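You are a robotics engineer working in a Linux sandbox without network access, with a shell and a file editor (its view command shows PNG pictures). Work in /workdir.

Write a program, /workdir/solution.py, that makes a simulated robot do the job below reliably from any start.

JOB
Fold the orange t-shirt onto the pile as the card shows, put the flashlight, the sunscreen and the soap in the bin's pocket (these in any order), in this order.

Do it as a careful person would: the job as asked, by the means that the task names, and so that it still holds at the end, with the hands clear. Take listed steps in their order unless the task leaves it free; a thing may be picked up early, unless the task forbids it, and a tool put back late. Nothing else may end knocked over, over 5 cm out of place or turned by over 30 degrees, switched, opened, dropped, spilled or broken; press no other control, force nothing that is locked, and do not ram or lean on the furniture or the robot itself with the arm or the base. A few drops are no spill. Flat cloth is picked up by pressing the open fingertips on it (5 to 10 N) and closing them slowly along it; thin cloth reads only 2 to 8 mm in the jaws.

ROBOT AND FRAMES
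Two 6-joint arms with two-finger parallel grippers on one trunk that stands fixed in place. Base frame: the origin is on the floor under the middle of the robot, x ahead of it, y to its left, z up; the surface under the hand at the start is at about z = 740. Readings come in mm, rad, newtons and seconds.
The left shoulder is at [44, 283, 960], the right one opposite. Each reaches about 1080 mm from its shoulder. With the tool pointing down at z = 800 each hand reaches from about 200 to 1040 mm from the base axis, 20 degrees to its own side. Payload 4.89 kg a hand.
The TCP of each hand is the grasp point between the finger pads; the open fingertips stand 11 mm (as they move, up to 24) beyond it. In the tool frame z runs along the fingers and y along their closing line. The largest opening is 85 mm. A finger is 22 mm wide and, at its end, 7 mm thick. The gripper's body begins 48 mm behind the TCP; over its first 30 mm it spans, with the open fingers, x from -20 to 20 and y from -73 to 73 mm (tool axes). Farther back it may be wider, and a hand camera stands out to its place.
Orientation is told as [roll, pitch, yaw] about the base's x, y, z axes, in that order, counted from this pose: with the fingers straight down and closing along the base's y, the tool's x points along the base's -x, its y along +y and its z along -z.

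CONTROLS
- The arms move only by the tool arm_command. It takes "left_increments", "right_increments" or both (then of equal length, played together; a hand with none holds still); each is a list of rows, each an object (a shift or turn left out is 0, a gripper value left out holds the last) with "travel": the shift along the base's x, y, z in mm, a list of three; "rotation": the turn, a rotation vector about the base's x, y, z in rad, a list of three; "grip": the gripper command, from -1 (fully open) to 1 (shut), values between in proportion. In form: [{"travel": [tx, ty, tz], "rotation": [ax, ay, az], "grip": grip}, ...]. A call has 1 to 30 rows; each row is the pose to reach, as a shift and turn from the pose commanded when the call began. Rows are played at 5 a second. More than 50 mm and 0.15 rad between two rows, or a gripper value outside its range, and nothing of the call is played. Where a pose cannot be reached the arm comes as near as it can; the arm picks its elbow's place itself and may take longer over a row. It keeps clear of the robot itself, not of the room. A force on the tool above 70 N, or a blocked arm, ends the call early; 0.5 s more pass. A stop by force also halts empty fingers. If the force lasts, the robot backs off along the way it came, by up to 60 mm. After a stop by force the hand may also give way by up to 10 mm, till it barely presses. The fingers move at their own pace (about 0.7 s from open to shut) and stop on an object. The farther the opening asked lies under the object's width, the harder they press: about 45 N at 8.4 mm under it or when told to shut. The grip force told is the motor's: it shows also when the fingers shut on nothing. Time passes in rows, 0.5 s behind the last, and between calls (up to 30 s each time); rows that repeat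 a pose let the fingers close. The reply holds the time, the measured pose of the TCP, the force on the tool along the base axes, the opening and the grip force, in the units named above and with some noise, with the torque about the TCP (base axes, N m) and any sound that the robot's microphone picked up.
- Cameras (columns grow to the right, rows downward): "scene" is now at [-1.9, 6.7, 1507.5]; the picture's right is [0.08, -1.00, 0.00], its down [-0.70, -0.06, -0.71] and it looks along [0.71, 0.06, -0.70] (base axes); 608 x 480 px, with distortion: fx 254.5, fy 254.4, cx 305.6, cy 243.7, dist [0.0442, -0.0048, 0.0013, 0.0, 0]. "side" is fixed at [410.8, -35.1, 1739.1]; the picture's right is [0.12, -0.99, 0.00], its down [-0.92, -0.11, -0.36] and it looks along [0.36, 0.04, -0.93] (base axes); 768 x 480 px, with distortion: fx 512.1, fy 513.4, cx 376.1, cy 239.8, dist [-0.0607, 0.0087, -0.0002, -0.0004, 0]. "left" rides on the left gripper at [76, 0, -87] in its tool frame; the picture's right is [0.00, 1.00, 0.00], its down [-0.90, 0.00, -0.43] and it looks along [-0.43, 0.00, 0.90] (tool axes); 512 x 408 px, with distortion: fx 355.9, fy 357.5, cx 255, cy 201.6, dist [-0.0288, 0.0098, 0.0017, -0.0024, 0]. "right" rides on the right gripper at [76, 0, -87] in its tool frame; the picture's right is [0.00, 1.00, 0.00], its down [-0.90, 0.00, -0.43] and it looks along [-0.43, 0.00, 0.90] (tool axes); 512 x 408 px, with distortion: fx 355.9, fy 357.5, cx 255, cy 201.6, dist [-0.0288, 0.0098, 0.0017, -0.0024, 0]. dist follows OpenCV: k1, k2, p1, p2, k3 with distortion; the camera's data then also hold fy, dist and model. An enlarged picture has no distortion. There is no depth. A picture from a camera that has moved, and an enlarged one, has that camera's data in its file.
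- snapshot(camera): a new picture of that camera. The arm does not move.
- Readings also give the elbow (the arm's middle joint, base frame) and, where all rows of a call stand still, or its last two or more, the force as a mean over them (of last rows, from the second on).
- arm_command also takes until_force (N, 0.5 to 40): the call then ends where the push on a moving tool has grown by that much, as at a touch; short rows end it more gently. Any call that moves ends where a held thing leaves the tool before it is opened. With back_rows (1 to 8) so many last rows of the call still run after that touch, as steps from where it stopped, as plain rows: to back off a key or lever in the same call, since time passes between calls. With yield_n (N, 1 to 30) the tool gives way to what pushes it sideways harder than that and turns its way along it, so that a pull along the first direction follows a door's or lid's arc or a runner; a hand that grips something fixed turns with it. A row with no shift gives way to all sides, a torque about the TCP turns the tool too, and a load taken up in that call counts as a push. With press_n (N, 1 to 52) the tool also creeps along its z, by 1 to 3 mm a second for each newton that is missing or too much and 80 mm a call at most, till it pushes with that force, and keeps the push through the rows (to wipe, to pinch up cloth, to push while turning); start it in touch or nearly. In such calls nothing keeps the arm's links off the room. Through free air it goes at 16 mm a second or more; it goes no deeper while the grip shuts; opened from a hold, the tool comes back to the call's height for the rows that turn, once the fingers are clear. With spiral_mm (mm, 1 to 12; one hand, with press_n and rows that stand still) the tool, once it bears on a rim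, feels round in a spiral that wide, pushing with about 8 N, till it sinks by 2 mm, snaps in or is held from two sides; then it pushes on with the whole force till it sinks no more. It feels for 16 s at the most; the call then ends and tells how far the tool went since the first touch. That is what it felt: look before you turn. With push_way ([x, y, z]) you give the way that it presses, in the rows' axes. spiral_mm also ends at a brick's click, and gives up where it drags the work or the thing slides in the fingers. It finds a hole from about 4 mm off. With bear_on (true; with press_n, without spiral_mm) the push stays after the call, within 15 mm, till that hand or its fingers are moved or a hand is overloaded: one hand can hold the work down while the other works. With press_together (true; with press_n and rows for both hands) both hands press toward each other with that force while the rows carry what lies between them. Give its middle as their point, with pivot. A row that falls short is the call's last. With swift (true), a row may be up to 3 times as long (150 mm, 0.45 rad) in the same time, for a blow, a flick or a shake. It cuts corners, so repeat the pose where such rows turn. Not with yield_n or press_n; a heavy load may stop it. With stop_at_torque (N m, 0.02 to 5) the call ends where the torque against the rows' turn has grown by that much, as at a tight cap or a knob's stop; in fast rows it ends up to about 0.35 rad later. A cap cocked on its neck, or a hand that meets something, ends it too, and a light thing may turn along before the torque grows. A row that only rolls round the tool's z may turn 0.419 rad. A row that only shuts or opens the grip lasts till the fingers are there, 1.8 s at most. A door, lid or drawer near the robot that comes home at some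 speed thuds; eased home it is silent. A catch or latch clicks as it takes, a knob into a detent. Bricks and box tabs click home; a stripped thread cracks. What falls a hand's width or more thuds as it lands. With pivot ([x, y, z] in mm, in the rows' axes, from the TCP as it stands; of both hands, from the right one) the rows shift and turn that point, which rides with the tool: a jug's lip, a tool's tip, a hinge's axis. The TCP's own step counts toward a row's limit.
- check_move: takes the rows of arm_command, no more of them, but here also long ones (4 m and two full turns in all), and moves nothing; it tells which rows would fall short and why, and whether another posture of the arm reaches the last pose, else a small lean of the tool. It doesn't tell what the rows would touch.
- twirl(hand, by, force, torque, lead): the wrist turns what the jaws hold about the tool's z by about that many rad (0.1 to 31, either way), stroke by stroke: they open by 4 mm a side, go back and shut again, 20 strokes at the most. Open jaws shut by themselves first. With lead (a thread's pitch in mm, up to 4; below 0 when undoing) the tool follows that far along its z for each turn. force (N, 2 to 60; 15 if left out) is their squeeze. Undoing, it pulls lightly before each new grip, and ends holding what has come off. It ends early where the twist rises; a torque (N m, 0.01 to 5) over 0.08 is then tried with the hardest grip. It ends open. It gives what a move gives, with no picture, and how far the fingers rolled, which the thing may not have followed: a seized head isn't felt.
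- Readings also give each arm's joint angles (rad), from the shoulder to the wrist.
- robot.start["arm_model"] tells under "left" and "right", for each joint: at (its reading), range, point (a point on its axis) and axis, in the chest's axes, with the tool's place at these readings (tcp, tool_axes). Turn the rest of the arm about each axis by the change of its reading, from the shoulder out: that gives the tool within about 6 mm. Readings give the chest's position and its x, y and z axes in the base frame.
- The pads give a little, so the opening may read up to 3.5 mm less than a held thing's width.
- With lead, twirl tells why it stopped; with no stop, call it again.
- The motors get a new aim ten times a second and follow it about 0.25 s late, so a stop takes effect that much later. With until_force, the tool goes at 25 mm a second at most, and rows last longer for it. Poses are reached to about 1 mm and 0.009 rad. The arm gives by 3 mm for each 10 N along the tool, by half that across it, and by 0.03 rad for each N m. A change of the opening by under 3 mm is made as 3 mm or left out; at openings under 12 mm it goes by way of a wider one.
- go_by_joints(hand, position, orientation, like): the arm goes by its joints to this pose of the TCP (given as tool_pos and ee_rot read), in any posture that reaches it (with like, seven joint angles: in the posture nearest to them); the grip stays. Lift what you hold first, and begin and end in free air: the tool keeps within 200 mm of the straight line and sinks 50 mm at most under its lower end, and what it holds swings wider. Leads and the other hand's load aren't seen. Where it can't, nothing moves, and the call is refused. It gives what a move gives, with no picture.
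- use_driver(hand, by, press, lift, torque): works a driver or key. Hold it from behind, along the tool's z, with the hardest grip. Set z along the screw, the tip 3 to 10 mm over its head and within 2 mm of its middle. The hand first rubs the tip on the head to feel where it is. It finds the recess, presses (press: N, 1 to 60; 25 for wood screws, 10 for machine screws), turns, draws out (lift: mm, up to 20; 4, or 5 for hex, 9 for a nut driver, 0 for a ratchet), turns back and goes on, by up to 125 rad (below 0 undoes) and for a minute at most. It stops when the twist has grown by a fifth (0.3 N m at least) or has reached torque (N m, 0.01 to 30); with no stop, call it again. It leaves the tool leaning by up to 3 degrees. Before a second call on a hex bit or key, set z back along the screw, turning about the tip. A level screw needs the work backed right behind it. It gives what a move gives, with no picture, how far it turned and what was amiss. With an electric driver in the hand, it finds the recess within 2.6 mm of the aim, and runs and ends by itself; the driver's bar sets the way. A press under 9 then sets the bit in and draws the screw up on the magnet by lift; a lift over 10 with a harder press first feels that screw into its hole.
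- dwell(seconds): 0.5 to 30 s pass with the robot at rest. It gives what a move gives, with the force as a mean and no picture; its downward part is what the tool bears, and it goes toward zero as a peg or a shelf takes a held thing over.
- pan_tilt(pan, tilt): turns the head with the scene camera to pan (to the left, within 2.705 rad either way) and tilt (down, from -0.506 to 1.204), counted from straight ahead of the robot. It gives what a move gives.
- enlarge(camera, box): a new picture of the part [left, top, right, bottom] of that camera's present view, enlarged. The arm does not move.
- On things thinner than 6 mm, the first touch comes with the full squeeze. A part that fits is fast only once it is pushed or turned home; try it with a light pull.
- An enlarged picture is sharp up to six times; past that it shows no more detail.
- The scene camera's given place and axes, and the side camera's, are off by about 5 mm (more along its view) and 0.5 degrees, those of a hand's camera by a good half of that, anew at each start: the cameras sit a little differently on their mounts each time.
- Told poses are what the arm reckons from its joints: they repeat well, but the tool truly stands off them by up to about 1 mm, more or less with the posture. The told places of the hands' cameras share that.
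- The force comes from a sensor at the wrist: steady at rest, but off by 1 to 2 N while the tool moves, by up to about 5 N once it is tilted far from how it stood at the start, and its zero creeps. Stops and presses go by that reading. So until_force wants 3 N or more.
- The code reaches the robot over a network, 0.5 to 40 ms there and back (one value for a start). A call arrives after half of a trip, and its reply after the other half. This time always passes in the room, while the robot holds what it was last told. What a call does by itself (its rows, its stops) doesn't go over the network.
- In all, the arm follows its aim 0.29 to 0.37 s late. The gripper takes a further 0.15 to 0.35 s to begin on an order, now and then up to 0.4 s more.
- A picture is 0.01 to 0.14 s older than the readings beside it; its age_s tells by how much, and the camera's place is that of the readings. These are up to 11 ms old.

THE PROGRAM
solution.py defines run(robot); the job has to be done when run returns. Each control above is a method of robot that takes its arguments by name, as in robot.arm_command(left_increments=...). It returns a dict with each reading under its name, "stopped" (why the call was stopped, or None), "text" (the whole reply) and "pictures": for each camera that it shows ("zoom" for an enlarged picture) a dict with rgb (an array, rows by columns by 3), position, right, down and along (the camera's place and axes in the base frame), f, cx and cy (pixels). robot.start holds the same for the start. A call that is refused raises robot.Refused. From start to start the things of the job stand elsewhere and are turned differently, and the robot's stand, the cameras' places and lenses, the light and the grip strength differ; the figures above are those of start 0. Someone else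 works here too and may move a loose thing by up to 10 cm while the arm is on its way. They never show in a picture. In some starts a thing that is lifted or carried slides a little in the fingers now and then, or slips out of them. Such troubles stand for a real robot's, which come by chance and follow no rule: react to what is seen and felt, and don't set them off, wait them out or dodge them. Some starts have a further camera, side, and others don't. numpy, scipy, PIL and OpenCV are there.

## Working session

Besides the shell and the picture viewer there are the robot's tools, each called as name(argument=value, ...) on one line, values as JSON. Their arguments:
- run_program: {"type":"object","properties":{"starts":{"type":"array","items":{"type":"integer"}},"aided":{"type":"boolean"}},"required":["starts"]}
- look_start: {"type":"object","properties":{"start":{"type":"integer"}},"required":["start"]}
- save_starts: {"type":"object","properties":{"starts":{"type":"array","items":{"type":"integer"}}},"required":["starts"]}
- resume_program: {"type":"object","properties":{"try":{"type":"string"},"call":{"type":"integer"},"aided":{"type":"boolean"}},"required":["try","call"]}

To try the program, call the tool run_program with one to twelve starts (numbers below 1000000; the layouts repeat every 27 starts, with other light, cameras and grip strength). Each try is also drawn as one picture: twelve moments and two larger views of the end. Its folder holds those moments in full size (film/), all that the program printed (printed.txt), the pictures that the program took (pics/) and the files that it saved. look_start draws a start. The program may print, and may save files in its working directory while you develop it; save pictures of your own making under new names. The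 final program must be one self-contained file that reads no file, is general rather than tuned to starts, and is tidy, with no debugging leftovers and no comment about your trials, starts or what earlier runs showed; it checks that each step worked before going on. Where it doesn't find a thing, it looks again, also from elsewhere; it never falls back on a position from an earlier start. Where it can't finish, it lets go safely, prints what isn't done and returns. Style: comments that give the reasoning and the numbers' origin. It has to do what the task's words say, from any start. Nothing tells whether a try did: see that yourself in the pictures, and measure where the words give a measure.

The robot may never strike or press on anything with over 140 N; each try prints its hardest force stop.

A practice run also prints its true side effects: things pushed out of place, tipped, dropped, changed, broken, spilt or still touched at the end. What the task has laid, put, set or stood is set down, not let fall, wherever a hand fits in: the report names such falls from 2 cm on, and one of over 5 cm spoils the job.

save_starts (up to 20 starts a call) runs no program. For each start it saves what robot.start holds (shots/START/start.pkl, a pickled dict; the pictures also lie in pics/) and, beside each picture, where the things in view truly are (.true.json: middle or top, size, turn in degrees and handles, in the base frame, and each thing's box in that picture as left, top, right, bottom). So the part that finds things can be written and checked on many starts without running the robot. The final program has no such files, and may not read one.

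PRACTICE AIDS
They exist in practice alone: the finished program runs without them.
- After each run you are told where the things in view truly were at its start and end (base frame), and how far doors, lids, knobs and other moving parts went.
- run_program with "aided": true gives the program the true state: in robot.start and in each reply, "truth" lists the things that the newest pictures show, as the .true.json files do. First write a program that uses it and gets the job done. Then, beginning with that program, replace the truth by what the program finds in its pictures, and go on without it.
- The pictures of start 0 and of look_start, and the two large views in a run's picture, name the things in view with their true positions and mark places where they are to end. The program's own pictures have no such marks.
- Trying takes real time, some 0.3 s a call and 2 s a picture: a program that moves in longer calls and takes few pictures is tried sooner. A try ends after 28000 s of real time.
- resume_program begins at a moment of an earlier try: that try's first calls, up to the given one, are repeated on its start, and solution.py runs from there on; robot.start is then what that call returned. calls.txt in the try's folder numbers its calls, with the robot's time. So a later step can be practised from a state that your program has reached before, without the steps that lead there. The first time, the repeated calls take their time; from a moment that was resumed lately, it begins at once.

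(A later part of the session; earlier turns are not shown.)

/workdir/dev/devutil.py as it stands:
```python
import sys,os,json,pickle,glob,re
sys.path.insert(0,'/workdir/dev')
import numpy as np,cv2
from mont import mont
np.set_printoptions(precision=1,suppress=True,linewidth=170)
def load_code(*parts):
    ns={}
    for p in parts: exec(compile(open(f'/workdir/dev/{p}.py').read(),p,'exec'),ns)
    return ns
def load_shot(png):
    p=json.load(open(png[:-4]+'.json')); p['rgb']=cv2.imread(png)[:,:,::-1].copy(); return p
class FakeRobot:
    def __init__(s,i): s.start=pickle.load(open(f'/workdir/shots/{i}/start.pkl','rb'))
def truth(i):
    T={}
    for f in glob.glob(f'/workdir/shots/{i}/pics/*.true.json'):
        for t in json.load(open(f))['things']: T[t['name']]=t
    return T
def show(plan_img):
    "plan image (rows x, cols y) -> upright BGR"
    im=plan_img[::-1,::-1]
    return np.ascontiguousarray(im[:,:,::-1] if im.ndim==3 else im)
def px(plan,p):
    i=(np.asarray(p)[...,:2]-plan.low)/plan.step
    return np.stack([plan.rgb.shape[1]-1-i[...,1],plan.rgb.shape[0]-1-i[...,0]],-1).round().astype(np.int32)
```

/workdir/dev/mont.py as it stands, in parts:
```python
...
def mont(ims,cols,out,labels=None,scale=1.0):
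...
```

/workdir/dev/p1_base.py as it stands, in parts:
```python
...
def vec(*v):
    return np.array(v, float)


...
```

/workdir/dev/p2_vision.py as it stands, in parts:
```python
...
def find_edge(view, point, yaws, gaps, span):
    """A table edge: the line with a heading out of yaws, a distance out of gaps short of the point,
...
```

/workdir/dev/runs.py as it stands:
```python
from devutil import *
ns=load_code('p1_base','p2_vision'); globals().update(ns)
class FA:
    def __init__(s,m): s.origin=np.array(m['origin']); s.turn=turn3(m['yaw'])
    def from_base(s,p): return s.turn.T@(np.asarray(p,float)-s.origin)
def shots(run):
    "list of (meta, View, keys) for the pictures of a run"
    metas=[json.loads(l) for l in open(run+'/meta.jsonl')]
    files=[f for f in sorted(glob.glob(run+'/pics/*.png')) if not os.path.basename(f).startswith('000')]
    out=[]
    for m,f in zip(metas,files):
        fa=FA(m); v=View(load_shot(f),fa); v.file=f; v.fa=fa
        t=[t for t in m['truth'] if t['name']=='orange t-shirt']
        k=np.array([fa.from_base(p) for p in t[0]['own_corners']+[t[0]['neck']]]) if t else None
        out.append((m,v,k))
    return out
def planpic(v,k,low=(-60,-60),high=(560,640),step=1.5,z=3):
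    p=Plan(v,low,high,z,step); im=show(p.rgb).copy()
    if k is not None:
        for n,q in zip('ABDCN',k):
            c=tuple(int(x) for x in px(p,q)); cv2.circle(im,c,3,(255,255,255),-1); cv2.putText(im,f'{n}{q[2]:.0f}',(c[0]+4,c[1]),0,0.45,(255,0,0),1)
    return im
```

View /workdir/view/a.png

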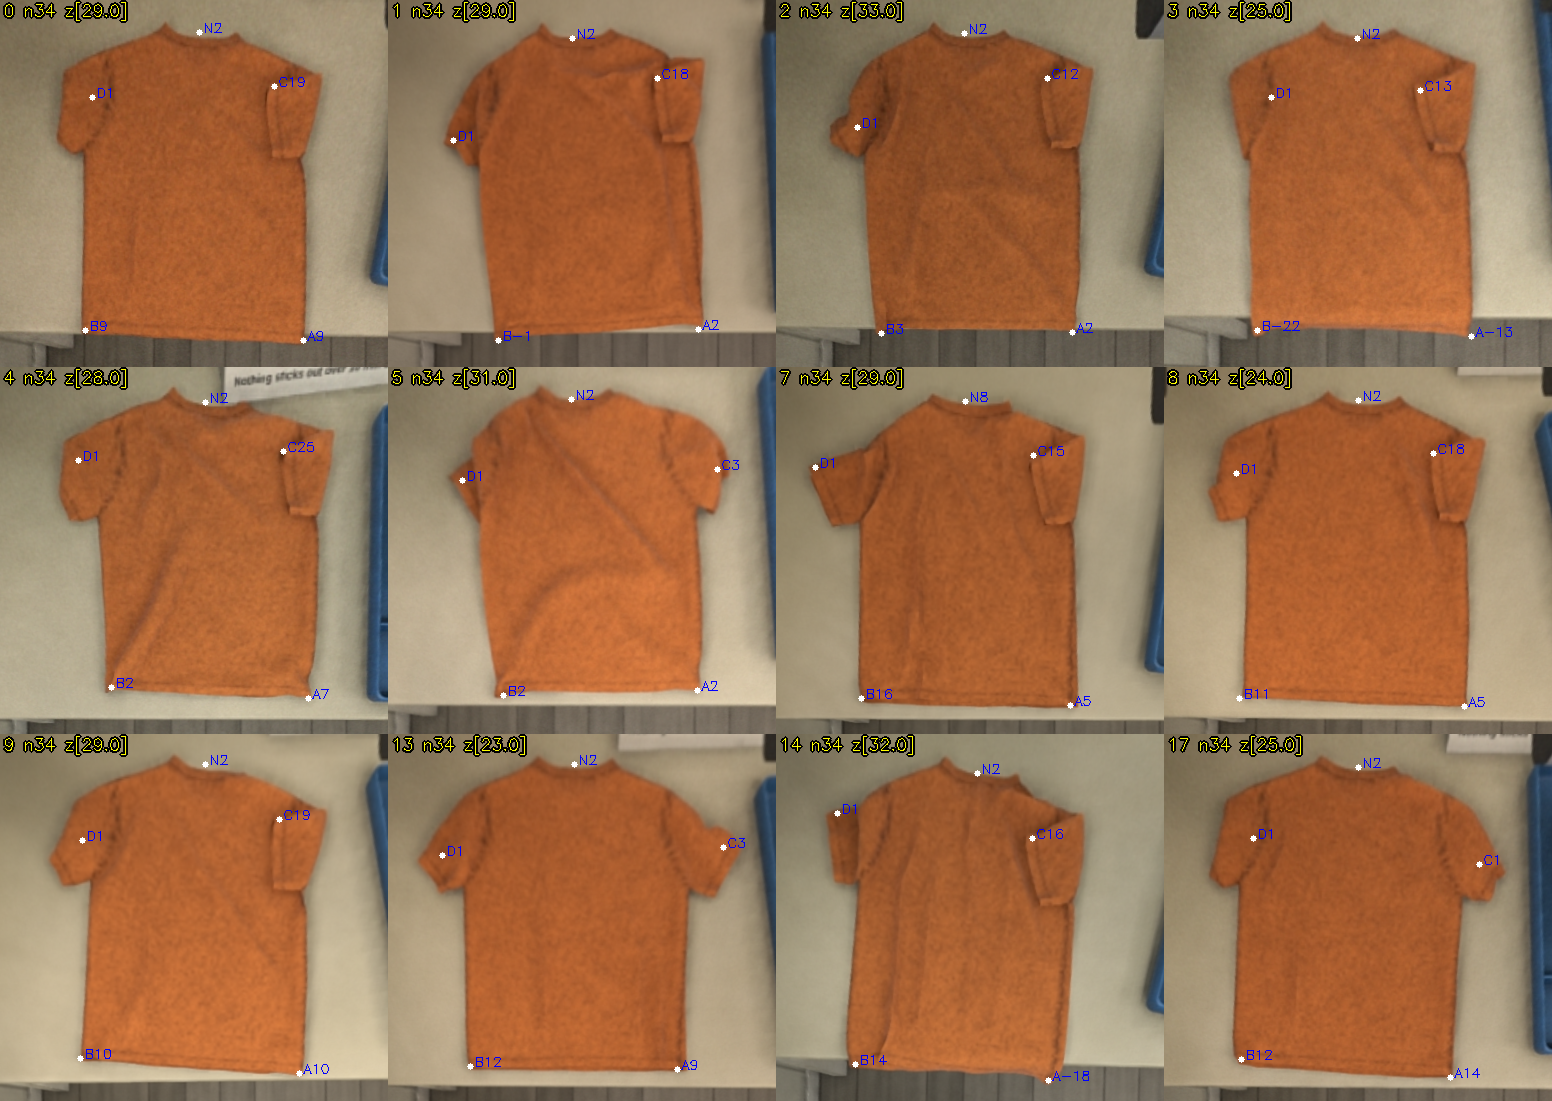

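```bash
cd /workdir/dev; python3 - <<'EOF'
from runs import *
ims=[];lab=[]
for s in [0,1,3,4,14,17]:
    S=shots(f'/workdir/runs/014_start{s}')
    m,v,k=S[0]
    yaw,gap,sc=find_edge(v, vec(200, 250), np.radians(np.arange(-2, 2.1, 0.25)),np.arange(160, 240, 1.5), (-250, 250))
    y2,g2,sc2=find_edge(v, vec(200, 250), np.radians(np.arange(-4, 4.1, 0.25)),np.arange(120, 280, 1.5), (-250, 250))
    m2,v2,_=[x for x in S if 'spread' in x[0]['who']][-1 if s!=4 else 4]
    y3,g3,sc3=find_edge(v2, vec(200, 250), np.radians(np.arange(-4, 4.1, 0.25)),np.arange(120, 280, 1.5), (-350, 350))
    print(s,v.position.round(),(round(yaw,3),gap,round(sc,2)),(round(y2,3),g2,round(sc2,2)),'later',v2.position.round(),(round(y3,3),g3,round(sc3,2)))
    ims.append(v.rgb[:,:,::-1].copy()); lab.append(str(s))
mont(ims,3,'/workdir/view/a.png',lab,0.8)
EOF
```

```text
0 [-33. 331. 620.] (np.float64(0.0), np.float64(235.0), np.float32(0.84)) (np.float64(0.0), np.float64(235.5), np.float32(0.86)) later [-29. 270. 619.] (np.float64(0.0), np.float64(226.5), np.float32(0.59))
1 [-33. 330. 620.] (np.float64(0.0), np.float64(235.0), np.float32(0.88)) (np.float64(0.0), np.float64(235.5), np.float32(0.89)) later [-27. 271. 620.] (np.float64(0.0), np.float64(229.5), np.float32(0.43))
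3 [-33. 330. 620.] (np.float64(0.0), np.float64(235.0), np.float32(0.86)) (np.float64(0.0), np.float64(235.5), np.float32(0.88)) later [-28. 270. 620.] (np.float64(0.0), np.float64(229.5), np.float32(0.74))
4 [-33. 331. 620.] (np.float64(0.0), np.float64(203.5), np.float32(0.66)) (np.float64(0.0), np.float64(235.5), np.float32(0.67)) later [-27. 271. 619.] (np.float64(0.0), np.float64(201.0), np.float32(0.6))
14 [-33. 330. 620.] (np.float64(0.0), np.float64(235.0), np.float32(0.69)) (np.float64(0.0), np.float64(235.5), np.float32(0.75)) later [-28. 271. 619.] (np.float64(0.0), np.float64(229.5), np.float32(0.57))
17 [-33. 331. 620.] (np.float64(0.017), np.float64(203.5), np.float32(0.63)) (np.float64(0.017), np.float64(204.0), np.float32(0.63)) later [-28. 270. 619.] (np.float64(0.0), np.float64(229.5), np.float32(0.57))
```

View /workdir/view/a.png

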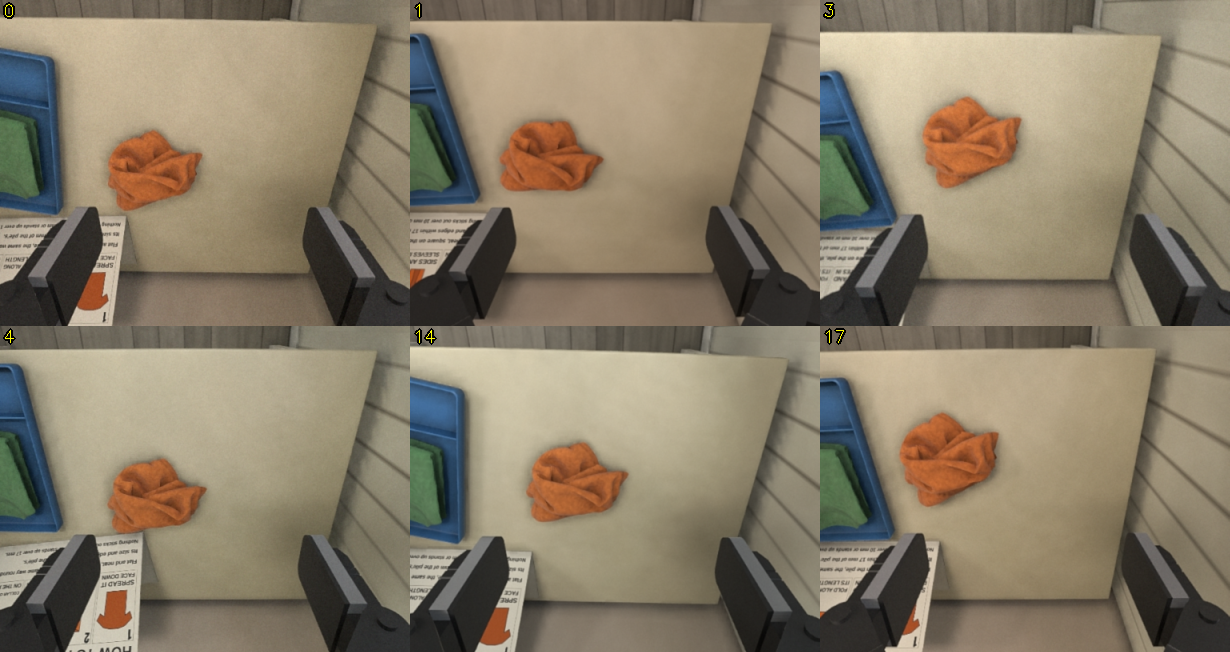

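```bash
cd /workdir/dev; python3 - <<'EOF'
from runs import *
ims=[];lab=[]
for s in [1,2,5,14,8]:
    S=shots(f'/workdir/runs/014_start{s}')
    for m,v,k in [x for x in S if x[0]['who'][2] in('spread','fold_sides')][:2]:
        ims.append(planpic(v,k,(0,70),(170,400),0.85,3)); lab.append(f"{s} n{m['n']}")
mont(ims,4,'/workdir/view/a.png',lab,1.0)
EOF
grep -E "turn_in" ../runs/014_start{1,5,8}/log.txt | grep -E "pinch<|carry" | grep -v "travel\|touch" | sed 's/real=[0-9]* //' | cut -c17-170
```

```text
t1/log.txt:[38] arm_ pinch<turn_in<fold_sides t=86.3 L[310. 424.   6.] y0.1 l0.15 F[ 1.1 -1.   3.8] w4.0 R[ 42. 358.   7.] y0.1 l0.50 F[1.  0.3 0.6] w3.5
t1/log.txt:[39] arm_ carry<turn_in<fold_sides t=89.6 L[323. 243.  11.] y0.1 l0.15 F[ 0.8 -0.9  0.9] w4.0 R[ 49. 268.  12.] y0.1 l0.50 F[0.7 1.  0.5] w3.5
t1/log.txt:[45] arm_ pinch<turn_in<fold_sides t=99.7 L[359.  90.   7.] y0.1 l0.20 F[-0.4 -0.9  3.4] w2.8 R[55. 88.  4.] y0.1 l0.01 F[-0.1 -0.4  1.7] w2.5
t1/log.txt:[46] arm_ carry<turn_in<fold_sides t=102.1 L[350. 215.  12.] y0.1 l0.20 F[-0.7 -1.5  0.8] w2.8 R[ 48. 173.  11.] y0.1 l0.01 F[-0.2 -0.8 -0.2] w
t1/log.txt:[53] arm_ pinch<turn_in<fold_sides t=114.8 L[374. 351.   6.] y0.1 l0.05 F[-0.3 -0.2  3.2] w4.8
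t1/log.txt:[54] arm_ carry<turn_in<fold_sides t=117.2 L[375. 324.  11.] y0.1 l0.05 F[-0.6 -0.7  1.2] w4.8
t5/log.txt:[38] arm_ pinch<turn_in<fold_sides t=82.1 L[339. 415.   5.] y0.1 l0.10 F[ 0.3 -0.8  3.8] w2.3 R[ 54. 355.   5.] y0.1 l0.25 F[ 0.3 -0.1  2. ] w3
t5/log.txt:[39] arm_ carry<turn_in<fold_sides t=85.3 L[348. 244.  11.] y0.0 l0.10 F[-0.5 -0.5  0.4] w2.3 R[ 59. 276.  12.] y0.1 l0.25 F[-0.2  0.3  0.3] w3
t5/log.txt:[45] arm_ pinch<turn_in<fold_sides t=94.9 L[355.  49.   6.] y0.0 l0.10 F[0.6 1.2 2.4] w2.3 R[60. 94.  4.] y0.0 l0.01 F[0.5 0.5 3.9] w2.8
t5/log.txt:[46] arm_ carry<turn_in<fold_sides t=98.5 L[344. 244.  12.] y0.0 l0.10 F[-0.2 -1.3  2.8] w2.3 R[ 55. 173.  11.] y0.0 l0.00 F[ 0.2 -0.1  0.6] w2
t5/log.txt:[53] arm_ pinch<turn_in<fold_sides t=110.1 L[407. 354.   5.] y0.1 l0.01 F[-0.4 -0.4  3.6] w3.9
t5/log.txt:[54] arm_ carry<turn_in<fold_sides t=112.3 L[409. 312.  11.] y0.1 l0.01 F[-0.2 -0.5  0.7] w3.9
t5/log.txt:[61] arm_ pinch<turn_in<fold_sides t=123.3 L[384. 348.   5.] y0.0 l0.00 F[-0.4  0.3  4. ] w4.4
t5/log.txt:[62] arm_ carry<turn_in<fold_sides t=125.5 L[385. 314.  11.] y0.0 l0.00 F[-0.2  0.6  1.2] w4.4
t8/log.txt:[37] arm_ pinch<turn_in<fold_sides t=72.6 L[ 45. 394.   2.] y-0.0 l0.00 F[-0.7 -1.7  5. ] w4.4
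t8/log.txt:[38] arm_ carry<turn_in<fold_sides t=74.8 L[ 60. 293.  11.] y-0.0 l0.00 F[-0.2  0.4  1.5] w4.4
t8/log.txt:[43] arm_ pinch<turn_in<fold_sides t=82.9 L[326. 442.   5.] y-0.0 l0.01 F[ 0.2 -0.5  3.3] w2.4
t8/log.txt:[44] arm_ carry<turn_in<fold_sides t=86.8 L[327. 225.  10.] y-0.0 l0.00 F[-0.4  0.  -0.2] w2.4
t8/log.txt:[50] arm_ pinch<turn_in<fold_sides t=96.9 L[329.  90.   6.] y-0.0 l0.25 F[-0.1  0.3  3.2] w3.6 R[ 35. 106.   7.] y-0.0 l0.45 F[ 0.4 -1.   3.8] 
t8/log.txt:[51] arm_ carry<turn_in<fold_sides t=99.2 L[334. 210.  12.] y-0.0 l0.25 F[ 0.9 -0.5  3.4] w3.6 R[ 39. 217.  11.] y-0.0 l0.58 F[ 0.7 -2.8  2.1] 
```

View /workdir/view/a.png

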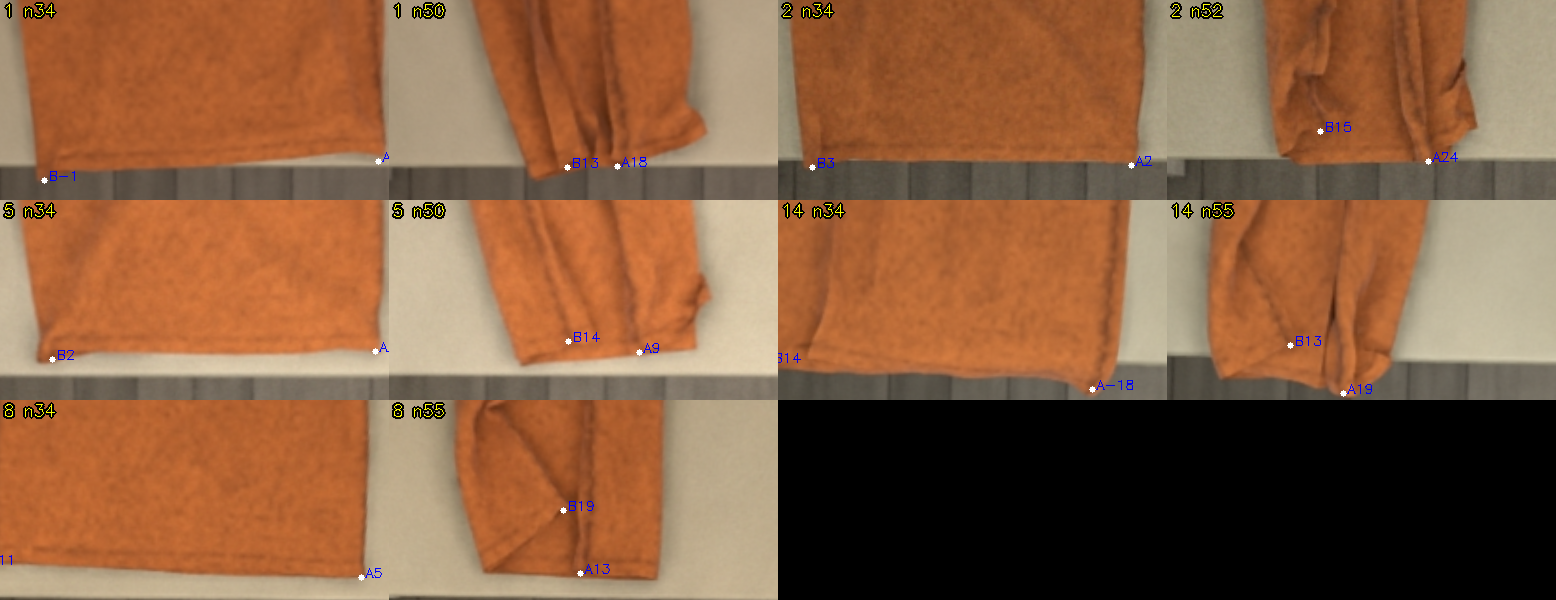

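```bash
cd /workdir; for s in 0 8 13 17 1 2 4 5 14; do echo "== $s"; awk '/fold_sides/{exit} {print}' runs/014_start$s/log.txt | grep -E "  tip|pinch<pinch_tip|carry<lay_out|press_along<slide<lay_out" | grep -v "travel\|touch" | sed 's/real=[0-9]* //; s/F\[[^]]*\]//g; s/arm_ //; s/<spread//; s/<main//' | cut -c1-150 | sed -n 3,10p; done
```

```text
== 0
  tip [104.  46.] [0.2 1. ] to keys [  8.  92. 307. 218. 392.]
[14] pinch<pinch_tip<take_hem t=22.9 R[108.  63.   2.] y1.4 l0.00  w2.7
  tip [ 58. 162.] [1.  0.3] to keys [235.   9. 286. 147. 393.]
[23] pinch<pinch_tip<take_hem t=40.5 L[ 75. 167.   3.] y0.3 l0.01  w2.3
[24] carry<lay_out t=43.4 L[100. 315. 469.] y-0.8 l0.30  w2.3 R[ 98.  70. 470.] y0.8 l0.52  w2.7
[25] carry<lay_out t=46.5 L[438. 295. 429.] y-1.0 l0.50  w2.3 R[369.  50. 429.] y0.5 l1.36  w2.7
[26] carry<lay_out t=51.4 L[-20. 360.  15.] y-0.8 l0.01  w2.1 R[-22. 105.  15.] y0.8 l0.01  w2.7
[32] press_along<slide<lay_out t=62.9 L[433. 264.  28.] y0.0 l0.10  w85.3
== 8
  tip [98. 60.] [0.1 1. ] to keys [  7. 100. 307. 191. 388.]
[14] pinch<pinch_tip<take_hem t=24.0 R[101.  83.   3.] y1.5 l0.15  w4.0
  tip [ 62. 150.] [1.  0.3] to keys [228.   8. 290. 148. 396.]
[23] pinch<pinch_tip<take_hem t=41.9 L[ 79. 155.   3.] y0.3 l0.00  w3.2
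[24] carry<lay_out t=45.5 L[100. 315. 469.] y-0.8 l0.30  w2.8 R[100.  69. 469.] y0.8 l0.59  w3.6
[25] carry<lay_out t=48.3 L[388. 295. 429.] y-1.0 l0.50  w2.8 R[321.  49. 428.] y0.5 l1.22  w3.6
[26] carry<lay_out t=52.7 L[-70. 360.  14.] y-0.8 l0.00  w2.8 R[-69. 104.  13.] y0.8 l0.00  w3.6
[32] press_along<slide<lay_out t=64.3 L[434. 266.  29.] y-0.0 l0.20  w84.8
== 13
  tip [112.  48.] [0.2 1. ] to keys [  4. 107. 301. 192. 388.]
[14] pinch<pinch_tip<take_hem t=32.6 R[116.  72.   3.] y1.4 l0.20  w4.4
  tip [ 58. 154.] [1.  0.2] to keys [231.   4. 282. 153. 395.]
[23] pinch<pinch_tip<take_hem t=53.6 L[ 75. 158.   2.] y0.2 l0.01  w3.5
[24] carry<lay_out t=56.5 L[100. 315. 469.] y-0.8 l0.30  w3.5 R[ 99.  70. 470.] y0.8 l0.66  w4.4
[25] carry<lay_out t=59.4 L[388. 296. 429.] y-1.0 l0.50  w3.5 R[321.  50. 430.] y0.5 l1.34  w4.0
[26] carry<lay_out t=64.8 L[-70. 360.  15.] y-0.8 l0.00  w3.5 R[-69. 105.  14.] y0.8 l0.00  w4.0
[32] press_along<slide<lay_out t=76.9 L[434. 265.  28.] y-0.0 l0.20  w85.1
== 17
  tip [102.  24.] [0.1 1. ] to keys [  2.  95. 300. 252. 402.]
[14] pinch<pinch_tip<take_hem t=32.5 R[103.  46.   3.] y1.5 l0.10  w3.5
  tip [ 62. 168.] [0.9 0.3] to keys [236.   4. 314. 157. 401.]
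[23] pinch<pinch_tip<take_hem t=49.5 L[ 79. 173.   2.] y0.3 l0.00  w3.2
[24] carry<lay_out t=52.3 L[100. 315. 469.] y-0.8 l0.29  w3.2 R[100.  70. 470.] y0.8 l0.66  w3.5
[25] carry<lay_out t=55.2 L[378. 296. 429.] y-1.0 l0.41  w2.7 R[310.  50. 430.] y0.5 l1.28  w3.5
[26] carry<lay_out t=59.7 L[-80. 360.  15.] y-0.8 l0.01  w2.7 R[-80. 106.  15.] y0.8 l0.00  w3.5
[32] press_along<slide<lay_out t=71.3 L[434. 265.  28.] y-0.0 l0.20  w85.3
== 1
  tip [84. 44.] [0.3 1. ] to keys [  6.  77. 280. 201. 404.]
[14] pinch<pinch_tip<take_hem t=30.8 R[89. 60.  2.] y1.3 l0.00  w4.0
  tip [ 66. 176.] [1.  0.2] to keys [238.   4. 268. 163. 402.]
[23] pinch<pinch_tip<take_hem t=51.4 L[ 84. 179.   3.] y0.2 l0.01  w2.8
[24] carry<lay_out t=54.4 L[100. 316. 470.] y-0.8 l0.30  w2.8 R[ 99.  70. 470.] y0.8 l0.30  w3.5
[25] carry<lay_out t=57.7 L[488. 296. 429.] y-1.0 l0.91  w2.8 R[419.  50. 429.] y0.5 l1.34  w3.5
[26] carry<lay_out t=62.5 L[ 30. 361.  15.] y-0.8 l0.01  w2.8 R[ 29. 105.  15.] y0.8 l0.00  w3.5
[32] press_along<slide<lay_out t=74.5 L[434. 265.  32.] y0.0 l0.30  w85.2
== 2
  tip [100.  58.] [0. 1.] to keys [  3. 108. 299. 198. 390.]
[14] pinch<pinch_tip<take_hem t=26.1 R[101.  76.   3.] y1.5 l0.00  w3.5
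  tip [ 62. 166.] [1.  0.2] to keys [234.   3. 267. 140. 389.]
[23] pinch<pinch_tip<take_hem t=44.3 L[ 79. 169.   3.] y0.2 l0.01  w2.0
[24] carry<lay_out t=47.2 L[ 99. 315. 469.] y-0.8 l0.30  w2.0 R[100.  70. 469.] y0.8 l0.44  w3.5
[25] carry<lay_out t=50.3 L[448. 296. 429.] y-1.0 l0.70  w2.0 R[380.  50. 429.] y0.5 l1.39  w3.5
[26] carry<lay_out t=55.2 L[-10. 360.  15.] y-0.8 l0.00  w2.0 R[-10. 106.  15.] y0.8 l0.01  w3.5
[32] press_along<slide<lay_out t=66.7 L[434. 266.  30.] y-0.0 l0.30  w85.3
== 4
  tip [92. 44.] [0.2 1. ] to keys [  2. 124. 319. 202. 401.]
[14] pinch<pinch_tip<take_hem t=31.9 R[96. 61.  3.] y1.3 l0.00  w3.6
  tip [ 66. 178.] [1.  0.2] to keys [238.   8. 295. 136. 387.]
[23] pinch<pinch_tip<take_hem t=47.5 L[ 84. 181.   2.] y0.2 l0.00  w3.3
[24] carry<lay_out t=50.4 L[ 99. 315. 470.] y-0.8 l0.30  w2.7 R[ 99.  70. 470.] y0.8 l0.30  w3.6
[25] carry<lay_out t=53.9 L[507. 296. 429.] y-1.0 l0.89  w2.7 R[440.  51. 431.] y0.5 l1.21  w3.6
[26] carry<lay_out t=58.7 L[ 49. 360.  15.] y-0.8 l0.01  w2.7 R[ 50. 105.  15.] y0.8 l0.00  w3.6
[32] press_along<slide<lay_out t=70.3 L[435. 264.  28.] y0.0 l0.20  w85.2
== 5
  tip [60. 70.] [0.4 0.9] to keys [  0. 126. 291. 205. 383.]
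[14] pinch<pinch_tip<take_hem t=28.1 R[66. 86.  3.] y1.2 l0.00  w3.7
  tip [ 56. 166.] [1.  0.2] to keys [237.   7. 279. 162. 398.]
[23] pinch<pinch_tip<take_hem t=49.9 L[ 73. 171.   3.] y0.2 l0.01  w3.2
[24] carry<lay_out t=53.5 L[ 99. 315. 469.] y-0.8 l0.30  w2.8 R[ 99.  70. 469.] y0.8 l0.30  w3.7
[25] carry<lay_out t=56.9 L[508. 296. 429.] y-1.0 l0.79  w2.8 R[439.  50. 430.] y0.5 l1.00  w3.7
[26] carry<lay_out t=61.4 L[ 50. 360.  14.] y-0.8 l0.01  w2.8 R[ 49. 105.  15.] y0.8 l0.00  w3.7
[32] press_along<slide<lay_out t=72.7 L[434. 265.  29.] y-0.0 l0.20  w85.1
== 14
  tip [110.  68.] [0.2 1. ] to keys [  5.  95. 279. 183. 367.]
[14] pinch<pinch_tip<take_hem t=26.9 R[117.  92.   7.] y1.1 l0.35  w4.4
  tip [ 50. 148.] [1.  0.2] to keys [231.  10. 263. 164. 383.]
[23] pinch<pinch_tip<take_hem t=47.2 L[ 67. 152.   2.] y0.2 l0.00  w2.9
[24] carry<lay_out t=50.0 L[100. 315. 470.] y-0.8 l0.30  w2.4 R[100.  70. 470.] y0.6 l0.72  w4.0
[25] carry<lay_out t=52.7 L[358. 295. 430.] y-1.0 l0.30  w2.4 R[290.  51. 430.] y0.3 l1.34  w4.0
[26] carry<lay_out t=58.0 L[-100.  359.   15.] y-0.8 l0.00  w2.4 R[-100.  105.   15.] y0.6 l0.00  w4.0
[32] press_along<slide<lay_out t=71.1 L[434. 265.  27.] y-0.0 l0.10  w85.1
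```

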